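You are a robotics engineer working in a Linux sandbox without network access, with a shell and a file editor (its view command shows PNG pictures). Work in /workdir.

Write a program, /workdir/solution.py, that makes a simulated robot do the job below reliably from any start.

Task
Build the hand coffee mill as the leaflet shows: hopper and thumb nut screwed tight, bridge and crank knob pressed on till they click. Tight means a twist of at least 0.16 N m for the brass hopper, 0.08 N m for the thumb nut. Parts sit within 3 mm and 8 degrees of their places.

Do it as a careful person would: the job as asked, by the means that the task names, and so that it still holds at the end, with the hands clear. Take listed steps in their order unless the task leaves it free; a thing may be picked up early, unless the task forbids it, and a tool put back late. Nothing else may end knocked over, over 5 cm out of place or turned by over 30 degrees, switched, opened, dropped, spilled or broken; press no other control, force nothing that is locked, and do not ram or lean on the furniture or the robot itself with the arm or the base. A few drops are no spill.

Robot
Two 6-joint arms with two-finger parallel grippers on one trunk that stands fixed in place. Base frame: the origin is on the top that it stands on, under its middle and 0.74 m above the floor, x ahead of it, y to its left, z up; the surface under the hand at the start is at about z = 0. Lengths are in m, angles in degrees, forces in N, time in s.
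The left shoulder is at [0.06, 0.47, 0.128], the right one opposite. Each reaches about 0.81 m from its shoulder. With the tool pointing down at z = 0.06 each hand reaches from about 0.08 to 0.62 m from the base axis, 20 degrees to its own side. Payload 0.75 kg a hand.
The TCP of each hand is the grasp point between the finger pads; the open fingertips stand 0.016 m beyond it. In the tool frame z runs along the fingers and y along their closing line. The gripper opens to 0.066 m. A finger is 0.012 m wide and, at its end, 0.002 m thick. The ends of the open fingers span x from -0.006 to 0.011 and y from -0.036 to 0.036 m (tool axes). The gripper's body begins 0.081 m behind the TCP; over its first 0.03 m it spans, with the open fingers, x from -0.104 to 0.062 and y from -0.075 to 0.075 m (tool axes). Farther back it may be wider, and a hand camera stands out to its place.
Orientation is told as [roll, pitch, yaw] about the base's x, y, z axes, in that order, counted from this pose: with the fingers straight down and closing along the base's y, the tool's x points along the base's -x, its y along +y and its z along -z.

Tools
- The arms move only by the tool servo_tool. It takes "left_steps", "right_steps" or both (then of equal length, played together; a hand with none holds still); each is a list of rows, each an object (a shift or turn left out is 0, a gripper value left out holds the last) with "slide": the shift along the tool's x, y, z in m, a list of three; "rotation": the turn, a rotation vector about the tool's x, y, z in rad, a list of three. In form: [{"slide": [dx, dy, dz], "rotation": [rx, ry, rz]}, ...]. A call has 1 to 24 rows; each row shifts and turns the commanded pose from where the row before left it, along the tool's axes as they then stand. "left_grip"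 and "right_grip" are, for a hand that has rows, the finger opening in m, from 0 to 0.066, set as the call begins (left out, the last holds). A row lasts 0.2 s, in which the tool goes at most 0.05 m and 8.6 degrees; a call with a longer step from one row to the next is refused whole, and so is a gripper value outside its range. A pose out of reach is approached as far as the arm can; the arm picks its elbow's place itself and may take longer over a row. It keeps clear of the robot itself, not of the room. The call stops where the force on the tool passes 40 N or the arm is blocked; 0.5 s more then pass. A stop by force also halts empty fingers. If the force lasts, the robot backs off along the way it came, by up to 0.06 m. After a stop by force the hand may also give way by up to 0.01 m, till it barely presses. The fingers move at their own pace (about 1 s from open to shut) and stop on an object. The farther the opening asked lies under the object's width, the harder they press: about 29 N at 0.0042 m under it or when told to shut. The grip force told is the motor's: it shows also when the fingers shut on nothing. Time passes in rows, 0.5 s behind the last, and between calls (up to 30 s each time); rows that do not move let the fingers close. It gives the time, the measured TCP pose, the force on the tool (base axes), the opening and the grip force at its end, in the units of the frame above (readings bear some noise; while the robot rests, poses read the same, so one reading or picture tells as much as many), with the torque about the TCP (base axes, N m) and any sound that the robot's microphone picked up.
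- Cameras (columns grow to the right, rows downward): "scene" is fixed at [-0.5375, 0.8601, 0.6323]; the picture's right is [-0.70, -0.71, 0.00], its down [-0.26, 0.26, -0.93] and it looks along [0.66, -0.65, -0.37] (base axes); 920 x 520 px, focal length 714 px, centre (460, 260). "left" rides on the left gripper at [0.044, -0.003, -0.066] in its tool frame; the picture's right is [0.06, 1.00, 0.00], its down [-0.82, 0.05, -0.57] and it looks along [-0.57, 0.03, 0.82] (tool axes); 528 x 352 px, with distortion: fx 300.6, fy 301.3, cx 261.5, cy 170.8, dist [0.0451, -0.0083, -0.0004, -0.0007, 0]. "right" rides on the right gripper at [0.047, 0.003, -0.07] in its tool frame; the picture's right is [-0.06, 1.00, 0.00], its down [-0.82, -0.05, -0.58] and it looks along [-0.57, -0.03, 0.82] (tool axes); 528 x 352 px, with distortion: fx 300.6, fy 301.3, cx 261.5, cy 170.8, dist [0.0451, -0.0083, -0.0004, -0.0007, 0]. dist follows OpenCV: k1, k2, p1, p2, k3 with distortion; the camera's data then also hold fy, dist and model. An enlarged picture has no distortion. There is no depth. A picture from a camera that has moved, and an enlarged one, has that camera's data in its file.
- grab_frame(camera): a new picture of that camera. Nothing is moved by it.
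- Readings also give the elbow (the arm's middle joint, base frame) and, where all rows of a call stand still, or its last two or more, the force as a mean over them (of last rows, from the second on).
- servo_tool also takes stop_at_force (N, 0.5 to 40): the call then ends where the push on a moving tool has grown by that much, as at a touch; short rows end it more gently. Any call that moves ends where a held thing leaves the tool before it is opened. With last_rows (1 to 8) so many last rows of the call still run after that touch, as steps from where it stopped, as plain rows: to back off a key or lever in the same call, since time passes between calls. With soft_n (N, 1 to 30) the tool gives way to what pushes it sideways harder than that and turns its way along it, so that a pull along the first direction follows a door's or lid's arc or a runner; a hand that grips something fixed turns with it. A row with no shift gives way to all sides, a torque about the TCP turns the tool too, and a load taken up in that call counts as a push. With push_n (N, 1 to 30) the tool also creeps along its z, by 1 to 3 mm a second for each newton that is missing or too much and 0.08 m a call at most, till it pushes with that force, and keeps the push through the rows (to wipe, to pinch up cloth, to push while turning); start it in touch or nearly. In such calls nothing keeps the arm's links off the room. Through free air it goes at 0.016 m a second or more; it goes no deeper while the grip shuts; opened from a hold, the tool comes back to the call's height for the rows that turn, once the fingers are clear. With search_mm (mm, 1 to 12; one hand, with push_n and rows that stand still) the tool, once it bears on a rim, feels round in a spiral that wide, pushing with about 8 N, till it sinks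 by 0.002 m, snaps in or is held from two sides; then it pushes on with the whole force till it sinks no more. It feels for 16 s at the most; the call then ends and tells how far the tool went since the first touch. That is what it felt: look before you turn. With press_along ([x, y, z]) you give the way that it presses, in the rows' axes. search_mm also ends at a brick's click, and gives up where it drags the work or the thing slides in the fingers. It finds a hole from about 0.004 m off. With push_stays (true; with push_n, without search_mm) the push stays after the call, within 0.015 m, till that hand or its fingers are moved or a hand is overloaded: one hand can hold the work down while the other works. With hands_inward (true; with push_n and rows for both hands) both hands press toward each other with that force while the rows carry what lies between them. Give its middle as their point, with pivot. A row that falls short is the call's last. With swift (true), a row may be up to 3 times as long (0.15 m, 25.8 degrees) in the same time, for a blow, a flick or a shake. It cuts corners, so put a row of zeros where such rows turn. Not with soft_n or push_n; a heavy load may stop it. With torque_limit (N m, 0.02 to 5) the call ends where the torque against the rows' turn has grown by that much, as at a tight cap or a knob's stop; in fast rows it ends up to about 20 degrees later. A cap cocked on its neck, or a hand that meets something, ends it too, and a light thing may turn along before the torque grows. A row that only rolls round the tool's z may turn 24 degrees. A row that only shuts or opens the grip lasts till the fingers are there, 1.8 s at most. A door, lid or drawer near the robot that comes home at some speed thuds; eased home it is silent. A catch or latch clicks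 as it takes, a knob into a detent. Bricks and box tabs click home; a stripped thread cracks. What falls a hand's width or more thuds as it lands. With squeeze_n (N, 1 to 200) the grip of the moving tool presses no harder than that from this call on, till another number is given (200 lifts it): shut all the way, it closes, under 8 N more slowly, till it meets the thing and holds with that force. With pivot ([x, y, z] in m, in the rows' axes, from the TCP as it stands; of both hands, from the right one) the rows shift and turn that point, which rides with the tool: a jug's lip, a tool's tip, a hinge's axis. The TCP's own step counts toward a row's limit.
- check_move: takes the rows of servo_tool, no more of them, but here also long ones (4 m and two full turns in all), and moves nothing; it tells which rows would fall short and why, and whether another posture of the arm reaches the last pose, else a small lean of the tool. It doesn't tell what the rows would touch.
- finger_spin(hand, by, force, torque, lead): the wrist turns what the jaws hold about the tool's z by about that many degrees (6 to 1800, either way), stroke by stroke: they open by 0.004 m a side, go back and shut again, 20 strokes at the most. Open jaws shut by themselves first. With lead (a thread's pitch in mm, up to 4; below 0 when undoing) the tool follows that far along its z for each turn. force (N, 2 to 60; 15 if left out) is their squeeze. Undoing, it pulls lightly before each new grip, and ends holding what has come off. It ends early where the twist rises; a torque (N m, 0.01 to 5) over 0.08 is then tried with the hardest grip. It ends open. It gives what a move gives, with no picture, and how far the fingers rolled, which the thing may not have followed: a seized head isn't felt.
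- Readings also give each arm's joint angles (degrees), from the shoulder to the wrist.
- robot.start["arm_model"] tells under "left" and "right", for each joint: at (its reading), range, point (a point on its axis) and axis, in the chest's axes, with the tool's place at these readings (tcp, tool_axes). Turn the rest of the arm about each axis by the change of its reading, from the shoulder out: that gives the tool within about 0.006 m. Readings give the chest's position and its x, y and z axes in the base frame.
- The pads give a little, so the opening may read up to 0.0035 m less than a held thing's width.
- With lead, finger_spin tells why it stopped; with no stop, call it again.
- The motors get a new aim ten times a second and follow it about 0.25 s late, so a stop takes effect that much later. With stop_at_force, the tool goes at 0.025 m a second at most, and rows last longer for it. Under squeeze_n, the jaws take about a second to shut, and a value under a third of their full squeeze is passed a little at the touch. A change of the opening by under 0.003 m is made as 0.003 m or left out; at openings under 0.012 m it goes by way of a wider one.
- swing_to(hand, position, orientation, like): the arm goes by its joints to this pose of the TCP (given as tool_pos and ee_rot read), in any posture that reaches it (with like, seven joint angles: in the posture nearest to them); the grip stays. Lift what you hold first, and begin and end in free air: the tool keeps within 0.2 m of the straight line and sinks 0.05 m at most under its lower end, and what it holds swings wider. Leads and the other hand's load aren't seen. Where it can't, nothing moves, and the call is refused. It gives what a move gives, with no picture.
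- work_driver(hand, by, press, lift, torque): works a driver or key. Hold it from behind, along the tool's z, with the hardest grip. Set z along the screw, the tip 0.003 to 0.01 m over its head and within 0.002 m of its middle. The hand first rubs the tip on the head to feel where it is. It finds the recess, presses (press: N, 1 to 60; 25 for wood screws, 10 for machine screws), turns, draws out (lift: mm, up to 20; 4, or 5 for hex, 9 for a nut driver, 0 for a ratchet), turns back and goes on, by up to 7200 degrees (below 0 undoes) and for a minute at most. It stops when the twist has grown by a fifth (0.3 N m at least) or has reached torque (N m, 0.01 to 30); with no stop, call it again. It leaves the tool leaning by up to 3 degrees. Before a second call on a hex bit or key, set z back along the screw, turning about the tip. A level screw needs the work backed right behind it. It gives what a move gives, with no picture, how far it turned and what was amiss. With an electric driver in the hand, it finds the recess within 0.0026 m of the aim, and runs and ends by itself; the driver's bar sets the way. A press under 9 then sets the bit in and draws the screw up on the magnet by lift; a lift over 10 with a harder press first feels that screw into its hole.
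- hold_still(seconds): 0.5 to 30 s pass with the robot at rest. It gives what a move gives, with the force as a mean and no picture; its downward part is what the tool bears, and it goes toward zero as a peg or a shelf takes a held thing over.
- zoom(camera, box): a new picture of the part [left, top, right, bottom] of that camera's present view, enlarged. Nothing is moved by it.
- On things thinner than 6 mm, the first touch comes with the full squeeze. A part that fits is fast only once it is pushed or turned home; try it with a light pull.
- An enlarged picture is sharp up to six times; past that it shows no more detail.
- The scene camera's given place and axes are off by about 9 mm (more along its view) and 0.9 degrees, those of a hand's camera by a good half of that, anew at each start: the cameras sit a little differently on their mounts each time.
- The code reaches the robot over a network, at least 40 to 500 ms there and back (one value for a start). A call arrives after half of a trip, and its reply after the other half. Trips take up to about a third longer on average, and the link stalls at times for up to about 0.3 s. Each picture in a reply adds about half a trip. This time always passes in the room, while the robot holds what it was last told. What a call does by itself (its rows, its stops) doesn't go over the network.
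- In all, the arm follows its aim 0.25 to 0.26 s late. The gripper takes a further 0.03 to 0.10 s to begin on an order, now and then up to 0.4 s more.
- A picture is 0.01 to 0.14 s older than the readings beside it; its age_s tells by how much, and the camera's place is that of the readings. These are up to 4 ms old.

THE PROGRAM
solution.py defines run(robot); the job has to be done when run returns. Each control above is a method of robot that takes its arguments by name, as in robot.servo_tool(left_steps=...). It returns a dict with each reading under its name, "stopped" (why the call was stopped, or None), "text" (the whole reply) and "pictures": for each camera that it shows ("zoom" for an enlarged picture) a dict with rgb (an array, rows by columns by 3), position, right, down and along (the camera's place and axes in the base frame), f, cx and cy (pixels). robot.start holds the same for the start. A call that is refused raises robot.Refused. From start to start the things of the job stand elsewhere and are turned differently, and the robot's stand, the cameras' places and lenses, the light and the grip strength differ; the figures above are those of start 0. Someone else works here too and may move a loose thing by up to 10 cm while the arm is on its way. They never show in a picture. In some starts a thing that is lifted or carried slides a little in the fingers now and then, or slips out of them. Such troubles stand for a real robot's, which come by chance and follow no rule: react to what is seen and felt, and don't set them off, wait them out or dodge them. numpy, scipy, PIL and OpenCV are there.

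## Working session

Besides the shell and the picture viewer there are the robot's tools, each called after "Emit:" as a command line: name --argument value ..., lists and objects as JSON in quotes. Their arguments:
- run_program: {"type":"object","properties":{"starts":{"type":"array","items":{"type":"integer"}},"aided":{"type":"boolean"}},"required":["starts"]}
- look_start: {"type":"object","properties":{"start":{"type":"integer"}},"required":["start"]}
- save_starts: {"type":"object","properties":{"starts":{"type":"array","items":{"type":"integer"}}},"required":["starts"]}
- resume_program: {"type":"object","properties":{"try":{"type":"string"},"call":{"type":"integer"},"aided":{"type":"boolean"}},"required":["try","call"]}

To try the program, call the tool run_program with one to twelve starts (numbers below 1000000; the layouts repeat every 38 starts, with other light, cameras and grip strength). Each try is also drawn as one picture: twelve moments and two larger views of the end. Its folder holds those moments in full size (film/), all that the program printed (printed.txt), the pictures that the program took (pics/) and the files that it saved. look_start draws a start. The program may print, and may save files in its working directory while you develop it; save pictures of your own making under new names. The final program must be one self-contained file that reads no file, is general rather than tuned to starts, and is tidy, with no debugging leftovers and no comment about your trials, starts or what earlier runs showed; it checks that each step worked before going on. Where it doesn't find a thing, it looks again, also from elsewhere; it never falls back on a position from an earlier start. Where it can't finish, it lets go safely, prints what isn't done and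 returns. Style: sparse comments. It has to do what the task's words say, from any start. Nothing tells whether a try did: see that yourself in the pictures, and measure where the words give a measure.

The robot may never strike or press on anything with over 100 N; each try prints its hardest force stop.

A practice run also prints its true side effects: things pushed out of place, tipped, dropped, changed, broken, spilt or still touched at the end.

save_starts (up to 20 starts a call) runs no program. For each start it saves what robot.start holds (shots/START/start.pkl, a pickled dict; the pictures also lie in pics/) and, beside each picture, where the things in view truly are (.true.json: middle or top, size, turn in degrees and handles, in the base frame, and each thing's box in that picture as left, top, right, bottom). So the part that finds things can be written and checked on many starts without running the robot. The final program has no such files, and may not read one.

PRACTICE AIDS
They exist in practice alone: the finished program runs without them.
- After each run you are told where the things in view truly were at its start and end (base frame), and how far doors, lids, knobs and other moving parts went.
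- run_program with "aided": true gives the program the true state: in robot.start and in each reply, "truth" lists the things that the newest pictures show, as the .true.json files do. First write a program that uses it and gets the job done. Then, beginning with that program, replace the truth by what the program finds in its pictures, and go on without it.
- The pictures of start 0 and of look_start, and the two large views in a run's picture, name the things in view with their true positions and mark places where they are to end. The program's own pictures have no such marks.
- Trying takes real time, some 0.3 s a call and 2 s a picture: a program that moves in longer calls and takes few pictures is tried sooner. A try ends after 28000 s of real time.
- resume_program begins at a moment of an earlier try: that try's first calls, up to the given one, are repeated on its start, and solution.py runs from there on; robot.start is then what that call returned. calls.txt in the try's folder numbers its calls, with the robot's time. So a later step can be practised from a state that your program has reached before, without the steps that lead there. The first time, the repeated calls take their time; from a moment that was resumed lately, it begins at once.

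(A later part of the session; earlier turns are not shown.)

```bash
cd /workdir; ls; wc -l src/*.py
```

```text
dev
pics
runs
shots
solution.py
src
start0
tab.py
    90 src/p0_base.py
   130 src/p1_shape.py
   132 src/p2_parts.py
   170 src/p3_fit.py
   258 src/p4_arm.py
    81 src/p5_calib.py
   124 src/p6_room.py
   218 src/p6a_find.py
   223 src/p7_bench.py
   219 src/p8_hands.py
   558 src/p9_mill.py
  2203 total
```

```bash
cd /workdir; cat src/p9_mill.py
```

```text
# ---------------------------------------------------------------- building the mill

SITE = pose((0.195, 0, 0), EZ * 90 * DEG)
TOP = 0.1885
PIN = 0.078
NUDGES = [(x * MM, y * MM, 0) for x, y in ((0, 0), (0, 0), (1.3, 0), (-1.3, 0), (0, 1.3), (0, -1.3), (0, 0))]
TWISTS = [(0, 0, a * DEG) for a in (0, 20, -20, 10, -10, 30, -30)]
FORCES = (7, 14, 21, 28, 33, 38)


def flattened(T):
    return pose(T[:3, 3] * (1, 1, 0), EZ * heading(T[:3, 0]))


def between(A, B, count):
    return [nudged(A, gap_to(A, B) * share) for share in np.linspace(0, 1, count + 1)[1:]]


class Mill(Handler):
    fresh = None  # the part that has been let go on the mill and is not yet known to be home

    def part(self, kind):
        return next((part for part in self.built if part.kind is kind), None)

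    def axis(self, z):
        """A pose on the mill's axis; high up it follows the spindle, which leans a little."""
        spindle = self.part(SPINDLE)
        aside = spindle.T[:2, 2] * np.interp(z, (0.15, 0.172, TOP), (0, 0.092, TOP - 0.08)) if spindle else (0, 0)
        return self.case.T @ pose((*aside, z))

    def upright_at(self, arm, z, x=0.0):
        """The hand, facing as it does, with its fingertips at a height on the axis."""
        return pose(self.axis(z)[:3, 3] + TIP * EZ, hand_turn(heading(-arm.tool()[:3, 0]))) @ pose(-x * EX)

    def tips_height(self, arm):
        return apply(inv(self.case.T) @ arm.tool(), (0.004, 0, TIP))[2]

    def set_on(self, kind, T):
        self.fresh = Thing(kind, T)
        self.built.append(self.fresh)

    def release(self, arm, more=0.009):
        self.set_on(arm.held.kind, inv(self.case.T) @ arm.tool() @ arm.held.T)
        self.let_go(arm, more)

    def disown(self, why):
        """The newest part is not where it belongs, so it counts as loose again."""
        part, self.fresh = self.built.pop(), None
        self.loose.insert(0, Thing(part.kind, self.case.T @ part.T))
        raise Trouble('the %s %s' % (part.kind.name, why))

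    def note_fall(self, thing):
        T = inv(self.case.T) @ thing.T
        if thing.kind is not CASE and norm(T[:2, 3]) < 4 * MM and T[2, 3] < (TOP if self.part(SPINDLE) else 0.095):
            self.set_on(thing.kind, T)
        else:
            super().note_fall(thing)

    # ------------------------------------------------------------ looking at the mill

    def see_mill(self, arm):
        """Corrects the mill's pose for this posture of the arm, if enough of it shows; finds it again if it has moved."""
        firm = [(part.kind.shape, part.T) for part in self.built if part.kind not in (SPINDLE, CRANK, NUT, KNOB) and part is not self.fresh]
        view = arm.look(self.axis(0.06)[:3, 3], 0.19)
        prior = stiffness((4 * MM, 4 * MM, 1.5 * MM), (0.3 * DEG, 0.3 * DEG, 3 * DEG))
        fit = match(view, Group([(CASE.shape, np.eye(4))] + firm), flattened(self.case.T), prior, 0.008)
        note('mill', view, fit, self.case.T)  #D
        if fit.count < 70:
            return
        if fit.score < 0.35 or norm(gap_to(fit.T, self.case.T)[:2]) > 6 * MM:
            if arm.held:
                self.park(arm)
            self.sight_case(self.other(arm) if arm.held else arm)
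            raise Trouble('the mill was not where it had been')
        self.case.T = fit.T

    def see_part(self, arm, part, starts, prior, reach, middle, size):
        view = arm.look(apply(self.case.T @ part.T, middle), size)
        others = [(thing.kind.shape, thing.T) for thing, own in zip(self.mill(), [None] + self.built) if own is not part]
        fit = max((match(view, part.kind.shape, self.case.T @ start, prior, reach, others) for start in starts),
                  key=lambda fit: fit.score * min(fit.count, 40))
        note(part.kind.name, view, fit, self.case.T @ part.T, 'built')  #D
        return fit.score * (fit.count > 15), inv(self.case.T) @ fit.T

    def see_spindle(self, arm):
        spindle = self.part(SPINDLE)
        prior = stiffness((3 * MM, 3 * MM, 0.5 * MM), (1.5 * DEG, 1.5 * DEG, DEG))
        score, T = self.see_part(arm, spindle, [spindle.T], prior, 0.006, (0, 0, 0.115), 0.06)
        if score > 0.3:
            turn = rot(turn_between(EZ, apply(T, SPINDLE.height * EZ) - 0.08 * EZ))
            spindle.T = pose(0.08 * EZ, turn) @ pose(-0.0205 * EZ)

    def see_crank(self, arm, spread=8):
        crank = self.part(CRANK)
        starts = [crank.T @ pose(turn=EZ * a * DEG) for a in range(-spread, spread + 1, 4 if spread < 10 else 6)]
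        prior = stiffness((1.5 * MM, 1.5 * MM, MM), (3 * DEG, 3 * DEG, 10 * DEG))
        score, T = self.see_part(arm, crank, starts, prior, 0.003, (0.04, 0, 0.008), 0.13 + 0.001 * spread)
        if score > 0.35:
            crank.T = T
        return score > 0.35

    def view_crank(self, arm):
        for turn, lean, spread in ((0, 15, 36), (35, 10, 60), (-35, 10, 180)):
            self.visit(arm, apply(self.case.T, (0.025, 0, 0.17)), 0.18, turn, lean)
            self.see_mill(arm)
            if self.see_crank(arm, spread):
                return
        raise Trouble('the crank is not to be seen on the mill')

    def seen_above(self, arm, seat):
        """How far above its seat the newest part is seen; it is given up if it is not on the axis."""
        part = self.fresh
        heights = [part.T[2, 3], seat, seat + 0.005]
        for turn in (0, 40):
            self.visit(arm, self.axis(heights[0] + part.kind.height / 2)[:3, 3], 0.19, turn, 8)
            self.see_mill(arm)
            starts = [pose(z * EZ, EZ * heading(part.T[:3, 0])) for z in heights]
            score, T = self.see_part(arm, part, starts, stiffness(3 * MM, 3 * DEG), 0.004, part.kind.middle, part.kind.size + 0.02)
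            if score > 0.35 and norm(T[:2, 3]) < 3.5 * MM and tilt_of(T) < 8 * DEG:
                part.T = T
                return T[2, 3] - seat
        self.disown('is not in its seat')

    # ------------------------------------------------------------ the case and the drawer

    def place_case(self):
        """Brings the case, which is too heavy to lift, to where both hands reach over it."""
        for _ in range(12):
            if self.at_site():
                views = ((0, 5, 0.22), (60, 0, 0.22), (-60, 0, 0.22), (-105, 12, 0.24))
                self.face_front([self.sight_case(arm, *view) for arm in self.arms[::-1] for view in views])
                if self.at_site(1.3):
                    return
            for thing in [thing for thing in self.loose if 0.08 < thing.middle[0] < 0.5 and abs(thing.middle[1]) < 0.095]:
                self.loose.insert(0, self.loose.pop(self.loose.index(thing)))
                self.rearrange(self.locate(thing.kind), [])
            self.slide_case(min(self.arms, key=lambda arm: norm(self.case.middle - arm.shoulder)))
        raise Trouble('the case will not go to its place')

    def at_site(self, slack=1.0):
        off = gap_to(self.case.T, SITE) / slack
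        return norm(off[:2]) < 0.014 and abs(off[5]) < 8 * DEG

    def next_stands(self):
        """Where to drag the case, best first. The fingers can only turn it while it slides, so that may take several legs."""
        here = flattened(self.case.T)
        needed = gap_to(here, SITE)[5]
        space = Space(self.clutter([self.case]) + [board.solids[0] for board in self.boards])
        rim = np.vstack([Shape().loop(oblong(half, half, z), 10).points for half, z in ((62, 5), (56, 30), (56, 60))] + [CASE.shape.corners[:8]])

        def stand(place, share):
            most = min(norm(here[:2, 3] - place) * 8, 70 * DEG)
            return pose((*place, 0), EZ * (heading(here[:3, 0]) + share * np.clip(needed, -most, most)))

        def cost(T):
            room = np.array([space.distances(apply(step, rim)).min() for step in between(here, T, 8)])
            off = gap_to(T, SITE)
            legs = abs(off[5]) / (60 * DEG) + (norm(off[:2]) > MM) * 0.2 + (abs(off[5]) > max(8 * norm(off[:2]), 6 * DEG))
            return legs + np.maximum(0.008 - room, 0).mean() / MM - 8 * min(room[-1], 0.025) + 2 * abs(T[0, 3] - here[0, 3])

        places = [SITE[:2, 3]] + list(product((0.195, 0.24, 0.28, 0.33), np.arange(-0.06, 0.05, 0.012)))
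        places = [place for place in places if norm(here[:2, 3] - place) > 0.01]
        return [min((stand(place, share) for place in places), key=cost) for share in (1, 0.5, 0)], cost

    def slide_case(self, arm):
        def usable(arm, held):
            postures, path = [arm.solve(self.case.T @ inv(held))], between(self.case.T, goal, 6)
            for T in path:
                postures.append(arm.solve(T @ inv(held), postures[-1]) if arm.room(postures[-1]) > 0 else None)
            return strain(arm, *postures) + 15 * abs((path[2] @ inv(held))[1, 1])

        self.sight_case(arm)
        stands, cost = self.next_stands()
        for goal in sorted(stands, key=cost):
            grip = self.plan_grip(arm, self.case, UPRIGHT + (25,), usable)
            if grip:
                break
        if not grip or not self.close_on(arm, self.case, grip):
            return
        held, first = arm.held.T, self.case.T
        try:
            for _ in range(2):
                off = gap_to(flattened(arm.tool() @ held), goal)
                say('slide', off / U)  #D
                if norm(off[:2]) > 5 * MM:
                    arm.move(shifted(goal, EZ * (arm.tool() @ held)[2, 3]) @ inv(held), 0.06,
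                             force=7 * EZ + 2 * unit(off[:3]) * min(norm(off[:3]) / 0.015, 1))
        finally:
            last = flattened(arm.tool() @ held)
            self.case.T = last @ pose(turn=EZ * gap_to(last, first)[5] * 0.45)
            self.calibration.new_stand(self.case.T)
        self.let_go(arm, OPEN)
        self.rise(arm, 0.04)
        self.sight_case(arm)
        say('  slid', gap_to(last, self.case.T) / U)  #D

    def drawer_at(self, out, up=0.0, aside=0.0, yaw=0.0):
        return self.case.T @ pose(np.array([aside, 38 - out, 14 + up]) * MM, EZ * yaw * DEG) @ pose(-0.045 * EY)

    def pusher(self, out, z=0.024):
        """The left hand with its fingers behind the drawer's knob."""
        return self.case.T @ pose((0, -0.0782 - out, z + TIP), hand_turn(90 * DEG))

    def face_opening(self):
        self.park(self.right)
        self.go(self.left, self.left.solve(self.pusher(0.06, 0.085)), OPEN)
        self.see_mill(self.left)

    def slide_drawer(self):
        """One rear corner goes in first; then the drawer is moved over against that side and straightened."""
        def usable(arm, held):
            return self.plan_put(arm, held, self.drawer_at(108, 3), 0.07, turns=[0])[0] + 20 * (held[0, 1] > 0)

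        def move(*where):
            arm.move(self.drawer_at(*where) @ inv(arm.held.T), 0.03, learn=False)
            say('drawer', where, gap_to(self.drawer_at(*where), arm.tool() @ arm.held.T) / U)  #D
            return (inv(self.drawer_at(*where)) @ arm.tool() @ arm.held.T)[1, 3] > -0.009

        self.face_opening()
        arm = self.fetch(DRAWER, usable)
        self.go(arm, arm.solve(self.drawer_at(112, 12) @ inv(arm.held.T)))
        for _ in range(3):
            self.see_held(arm)
            arm.settle(self.drawer_at(106, 2.5, -4, 8) @ inv(arm.held.T))
            way_in = ((100, 2, -4, 8), (97, 0, -4, 8), (88.5, 0, -4, 8), (88.5, 0, 1.5, 8), (86.5, 0, 1.5, 3), (80, 0, 1, 0), (66,), (46,))
            if all(move(*where) for where in way_in):
                self.release(arm, OPEN)
                return self.rise(arm, 0.05)
            move(112, 3)
        raise Trouble('the drawer does not go into its opening')

    def push_drawer(self):
        arm, drawer = self.left, self.fresh
        self.face_opening()
        arm.move(self.pusher(0.07), 0.06, 0)
        arm.settle(self.pusher(0.065), MM, 2)
        arm.move(self.pusher(0.002), 0.04, learn=False)
        inward = self.case.T[:3, 1]
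        for force in (1, 3, 5):
            arm.move(self.pusher(-0.001), 0.03, force=inward * force)
            out = (self.pusher(0) - arm.tool())[:3, 3] @ inward
            say('drawer out', force, out / MM)  #D
            if out < 0.5 * MM:
                break
        arm.move(self.pusher(out + 0.02), 0.05, learn=False)
        self.rise(arm, 0.07)
        drawer.T = pose((0, -0.0065, 0.014))
        self.visit(arm, apply(self.case.T, (0, -0.05, 0.035)), 0.2, -105, 12)
        self.see_mill(arm)
        starts = [shifted(drawer.T, -EY * out) for out in (0, 0.004, 0.01, 0.02)]
        score, T = self.see_part(arm, drawer, starts, stiffness((MM, 5 * MM, MM), DEG), 0.003, (0, -0.055, 0.02), 0.09)
        marks = opening_marks(arm.look(self.case.middle, 0.2), self.case.T)
        say('  opening', np.array(marks))  #D
        if marks and marks[0] > 0.6:
            drawer.T = pose((0, -0.11, 0))
            self.disown('is not in the case')
        if score > 0.35 and T[1, 3] < -0.009:
            raise Trouble('the drawer is not shut')

    def fit_drawer(self):
        if not self.fresh:
            self.slide_drawer()
        self.push_drawer()

    # ------------------------------------------------------------ the parts on the axis

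    def lower(self, kind, gates, bottom, target=None, look=None, leans=UPRIGHT, turns=ALL_ROUND):
        """Fetches a part and lowers it through the heights at which it has to find a hole or a shaft."""
        target = target or self.axis
        on_spindle = self.part(SPINDLE) is not None
        start = max(gates[0][0], TOP if on_spindle else 0.092) + 0.012
        ahead = 0.9 * kind.radius + 0.002 if gates[0][0] >= TOP else 0.0

        def plan(arm, held):
            return self.plan_put(arm, held, target(bottom), start - bottom, ahead, turns, [self.case])

        def hand(z, x=0.0, y=0.0, twist=0.0):
            return target(z) @ pose((x, y, 0), EZ * (turn + twist)) @ inv(arm.held.T)

        def height():
            return (inv(target(0)) @ arm.tool() @ arm.held.T)[2, 3]

        def stand_off():
            return shifted(hand(start), -ahead * hand(start)[:3, 0] * (1, 1, 0))

        def look_again(high):
            self.see_mill(arm)
            self.see_held(arm)
            if high and ahead:
                (look or self.see_spindle)(arm)

        arm = self.fetch(kind, lambda arm, held: plan(arm, held)[0], leans)
        if look:
            self.view_crank(arm)
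        turn = plan(arm, arm.held.T)[1]
        if turn is None:
            raise Trouble('the %s is held askew' % kind.name)
        self.go(arm, arm.solve(stand_off()))
        look_again(True)
        arm.move(hand(start - 0.005), 0.04)
        for gate, tries in gates:
            for count, nudge in enumerate(tries):
                if count and not any(nudge):
                    arm.move(hand(start if gate >= TOP else gate + 0.006), 0.04, learn=False)
                    if gate >= TOP:
                        arm.move(stand_off(), 0.04)
                    look_again(gate >= TOP)
                elif count:
                    arm.move(hand(gate + 0.004, *tries[count - 1]), 0.04, learn=False)
                free = gate == gates[0][0]
                arm.move(hand(gate + 0.003, *nudge), 0.04, learn=free)
                if free:
                    arm.settle(hand(gate + 0.003, *nudge))
                say('over', gate, gap_to(hand(gate), arm.tool()) / U)  #D
                arm.move(hand(gate - 0.006, *nudge), 0.03, learn=False)
                say('gate', gate, count, (height() - gate) / MM)  #D
                if height() < gate - (1.6 if tries is NUDGES else 3.5) * MM:
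                    break
            else:
                if gate - bottom > 0.005:
                    raise Trouble('the %s does not go on' % kind.name)
        for z in np.linspace(gate - 0.006, bottom - MM, int((gate - bottom) / 0.025) + 2)[1:]:
            arm.move(hand(z), 0.04, learn=False)
            say('down', z, (height() - z) / MM)  #D
            if height() > z + 0.005:
                break
        return arm, hand, height

    def drive(self, arm, at, above, home, forces):
        """Pushes down, harder whenever it sticks, till it has been pushed firmly and is home."""
        for force in forces:
            for _ in range(12):
                before = above()
                arm.move(at(before - 0.003), 0.02, force=-EZ * force)
                say('push', force, above() / MM, arm.force, arm.clicked or '')  #D
                if above() < -0.008:
                    return
                if before - above() < 1.2 * MM:
                    break
            if force > 20 and home() or arm.force > 33:
                return

    def come_over(self, arm, z, gap):
        """Brings the empty hand, from wherever it is, to a height on the axis."""
        if norm((arm.tool() - self.axis(0))[:2, 3]) > 0.012:
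            self.park(self.other(arm)) if not self.other(arm).busy else None
            over = pose(self.axis(0.205 + TIP)[:3, 3], hand_turn(heading(self.case.middle - arm.shoulder)))
            self.go(arm, arm.solve(over), max(gap, 0.02))
            self.see_mill(arm)
            arm.settle(self.upright_at(arm, 0.2, 0.004))
        arm.move(self.upright_at(arm, z, 0.004), 0.05, learn=False)

    def press(self, arm, seat, top, gap, forces=FORCES):
        """Presses the newest part with the fingertips, `top` above its foot, and gives how far above its seat it stays."""
        part = self.fresh
        z = part.T[2, 3] + top + 0.006
        self.come_over(arm, z + 0.003, gap)
        arm.move(self.upright_at(arm, z, 0.004), 0.05, gap)
        arm.settle(self.upright_at(arm, z, 0.004), 0.7 * MM, 3)
        arm.clicked = False

        def above():
            return self.tips_height(arm) - top - seat

        self.drive(arm, lambda by: self.upright_at(arm, seat + top + by, 0.004), above,
                   lambda: arm.clicked if part.kind is BRIDGE else above() < 0.8 * MM, forces)
        result = above()
        say('pressed', part.kind.name, result / MM)  #D
        part.T = pose(EZ * (seat + max(result, 0)), EZ * heading(part.T[:3, 0]))
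        self.rise(arm, 0.02)
        return result

    def press_home(self, seat, top, gap, forces=FORCES):
        """Presses till the newest part is felt or seen at its seat."""
        part, arm = self.fresh, self.arm_for(self.fresh.kind)
        if abs(self.press(arm, seat, top, gap, forces)) > 1.6 * MM and self.seen_above(arm, seat) > 1.6 * MM:
            raise Trouble('the %s is not right down' % part.kind.name)
        part.T[2, 3] = seat

    def stack(self, kind, gates, seat, gap, drop=0.0):
        if not self.fresh:
            self.release(self.lower(kind, [(gate, NUDGES) for gate in gates], seat + drop)[0])
        self.press_home(seat, kind.height, gap)

    def fit_spindle(self):
        """The fingers start it straight; when they slip, the palm takes over."""
        if not self.fresh:
            arm, hand, height = self.lower(SPINDLE, [(0.084, NUDGES)], 0.079, leans=STEEP[:11])
            self.drive(arm, lambda by: hand(0.0595 + by), lambda: height() - 0.0595, lambda: height() < 0.066, FORCES)
            self.release(arm, 0.006)
        self.press_home(0.0595, 0.032, 0.013)

    def screw(self, arm, rest, home, pitch, tips, opening, limit, tight, step):
        """Turns the newest part clockwise stroke by stroke with the last joint, till the twist stays above `tight`."""
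        way, push = -arm.sign, 2.5
        self.come_over(arm, rest + tips, opening)
        for stroke in range(int((rest - home) / pitch * 1.125) + 5):
            z = max(rest - stroke * pitch / 1.125, home) + tips
            self.let_go(arm, opening - arm.gap)
            arm.settle(self.upright_at(arm, z), 0.8 * MM, 3)
            arm.roll(-way * 160 * DEG)
            arm.settle(self.upright_at(arm, z), 0.8 * MM, 3)
            arm.grip(0)
            if arm.gap < 2 * self.fresh.kind.radius - 4 * MM:
                break
            stopped = arm.roll(way * 160 * DEG, push, torque_limit=limit)
            say('stroke', stroke, stopped, arm.q[5] / DEG, arm.twist, arm.gap / MM, gap_to(self.upright_at(arm, z), arm.tool())[:3] / MM)  #D
            for _ in range(int(100 / step) if stopped else 0):
                if way * arm.q[5] > 168 * DEG:
                    break
                arm.roll(arm.q[5] + way * step * DEG, push)
                say('  twist', arm.q[5] / DEG, arm.twist, arm.gap / MM)  #D
                if arm.twist > tight:
                    return True
        return False

    def fit_hopper(self):
        arm = self.left
        if not self.fresh:
            self.lower(HOPPER, [(0.09, NUDGES)], 0.086)
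            self.release(arm, OPEN)
        tight = self.screw(arm, 0.086, 0.08, 3 * MM, 0.03, OPEN, 0.2, 0.36, 2.5)
        self.let_go(arm, OPEN)
        self.rise(arm, 0.02)
        if self.seen_above(arm, 0.08) > 1.8 * MM or not tight:
            raise Trouble('the hopper is not screwed down')
        self.fresh.T = pose(0.08 * EZ)

    def fit_crank(self):
        if not self.fresh:
            self.release(self.lower(CRANK, [(TOP, NUDGES), (0.178, TWISTS)], 0.169, turns=[0])[0])
            self.rise(self.right, 0.03)
        self.press_home(0.169, 0.008, 0.013, FORCES[:3])

    def fork(self, angle, out):
        """The left hand lying level, with a finger at each side of the crank's pin."""
        return self.case.T @ pose(level(angle) * PIN + (out, 0, 0.181), hand_turn(np.pi, 80 * DEG)) @ pose(0.003 * EX, EZ * np.pi)

    def hold_crank(self):
        arm, crank = self.left, self.part(CRANK)
        self.view_crank(arm)
        angle = heading(crank.T[:3, 0])
        self.go(arm, arm.solve(self.fork(angle, 0.047)), 0.03)
        arm.settle(self.fork(angle, 0.04), MM, 2)
        arm.move(self.fork(angle, 0.007), 0.04)
        arm.grip(0.014)
        arm.busy = True
        for share in np.linspace(1, 0, int(abs(angle) / (15 * DEG)) + 2)[1:]:
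            arm.move(self.fork(angle * share, 0.007), 0.04, learn=False)
        crank.T = pose(turn=-angle * EZ) @ crank.T

    def fit_nut(self):
        """The spindle would turn along, so the left hand holds the crank meanwhile."""
        arm = self.right
        self.hold_crank()
        if not self.fresh:
            self.lower(NUT, [(TOP, NUDGES)], 0.184)
            self.release(arm)
        tight = self.screw(arm, 0.184, 0.1785, MM, 0.004, 0.034, 0.15, 0.19, 4)
        arm.roll(arm.q[5] + arm.sign * 14 * DEG, 1)
        self.let_go(arm, 0.011)
        self.press_home(0.1785, NUT.height, 0.008, (5,))
        self.back_off(self.left)
        if not tight:
            raise Trouble('the thumb nut is not tight')

    def pin(self, z):
        return self.case.T @ self.part(CRANK).T @ pose((PIN, 0, z - 0.169))

    def click_knob(self):
        """Pressing from above would lever the crank, so the left hand pinches knob and crank together."""
        arm, knob = self.left, self.fresh

        def pinch(out, T):
            turn = self.case.T[:3, :3] @ hand_turn(np.pi, 88 * DEG) @ rot(-EZ * 90 * DEG)
            return pose(apply(self.case.T @ T, 0.0115 * EZ), turn) @ pose((-0.003, 0, -0.006 - out))

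        self.view_crank(arm)
        knob.T = inv(self.case.T) @ self.pin(0.178)
        self.go(arm, arm.solve(pinch(0.045, knob.T)), OPEN)
        score, T = self.see_part(arm, knob, [knob.T], stiffness(3 * MM, 3 * DEG), 0.008, KNOB.middle, 0.07)
        if score < 0.35:
            knob.T[2, 3] = 0
            self.disown('is not on its pin')
        arm.settle(pinch(0.03, T), MM, 2)
        arm.move(pinch(0, T), 0.04)
        arm.settle(pinch(0, T), 0.7 * MM, 3)
        arm.clicked = False
        arm.grip(0)
        arm.grip(None)
        say('pinch', arm.gap / MM, arm.clicked)  #D
        clicked = arm.clicked
        knob.T = pose(turn=-heading(T[:3, 3]) * EZ) @ T
        if abs(heading(T[:3, 3])) > 2 * DEG:
            arm.move(shifted(arm.tool(), self.case.T[:3, :3] @ (knob.T - T)[:3, 3]), 0.03, learn=False)
        self.let_go(arm, OPEN)
        self.back_off(arm)
        if not clicked:
            raise Trouble('the knob has not clicked')

    def fit_knob(self):
        if not self.fresh:
            arm = self.lower(KNOB, [(0.195, NUDGES)], 0.178, self.pin, self.see_crank, STEEP[:7])[0]
            self.release(arm)
            arm.move(arm.tool() @ pose(-0.03 * EZ), 0.05, learn=False)
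        self.click_knob()

    def clear_hands(self):
        for arm in self.arms:
            self.park(arm)

    def steps(self):
        return [('finding the case', self.calibrate),
                ('finding the parts', self.survey),
                ('placing the case', self.place_case),
                ('the drawer', self.fit_drawer),
                ('the lower bearing', lambda: self.stack(BEARING, [0.08], 0.076, 0.013)),
                ('the spindle', self.fit_spindle),
                ('the cone burr', lambda: self.stack(CONE, [TOP], 0.086, 0.011, 0.008)),
                ('the ring burr', lambda: self.stack(RING, [0.09], 0.08, 0.041)),
                ('the hopper', self.fit_hopper),
                ('the bridge', lambda: self.stack(BRIDGE, [TOP, 0.142], 0.136, 0.05, 0.0015)),
                ('the upper bearing', lambda: self.stack(BEARING, [TOP], 0.146, 0.013, 0.004)),
                ('the lid', lambda: self.stack(LID, [TOP], 0.15, 0.02)),
                ('the spacer', lambda: self.stack(SPACER, [TOP], 0.161, 0.011)),
                ('the crank', self.fit_crank),
                ('the thumb nut', self.fit_nut),
                ('the crank knob', self.fit_knob),
                ('clearing the hands', self.clear_hands)]

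    def attempt(self, step, troubles):
        """Tries a step a few times, with the hands freed in between."""
        for _ in range(4):
            try:
                step()
                self.fresh = None
                return True
            except troubles as trouble:
                print('Trouble: %s.' % trouble)
            for arm in self.arms:
                try:
                    self.back_off(arm)
                except troubles as trouble:
                    print('Trouble: %s.' % trouble)
        return False


def run(robot):
    mill, troubles = Mill(robot), (Trouble, robot.Refused)
    steps = mill.steps()
    for number, (_, step) in enumerate(steps):
        if not mill.attempt(step, troubles):
            print('Not done: %s.' % ', '.join(name for name, _ in steps[number:-1]))
            mill.attempt(mill.clear_hands, troubles)
            return
    print('The mill is built.')
```

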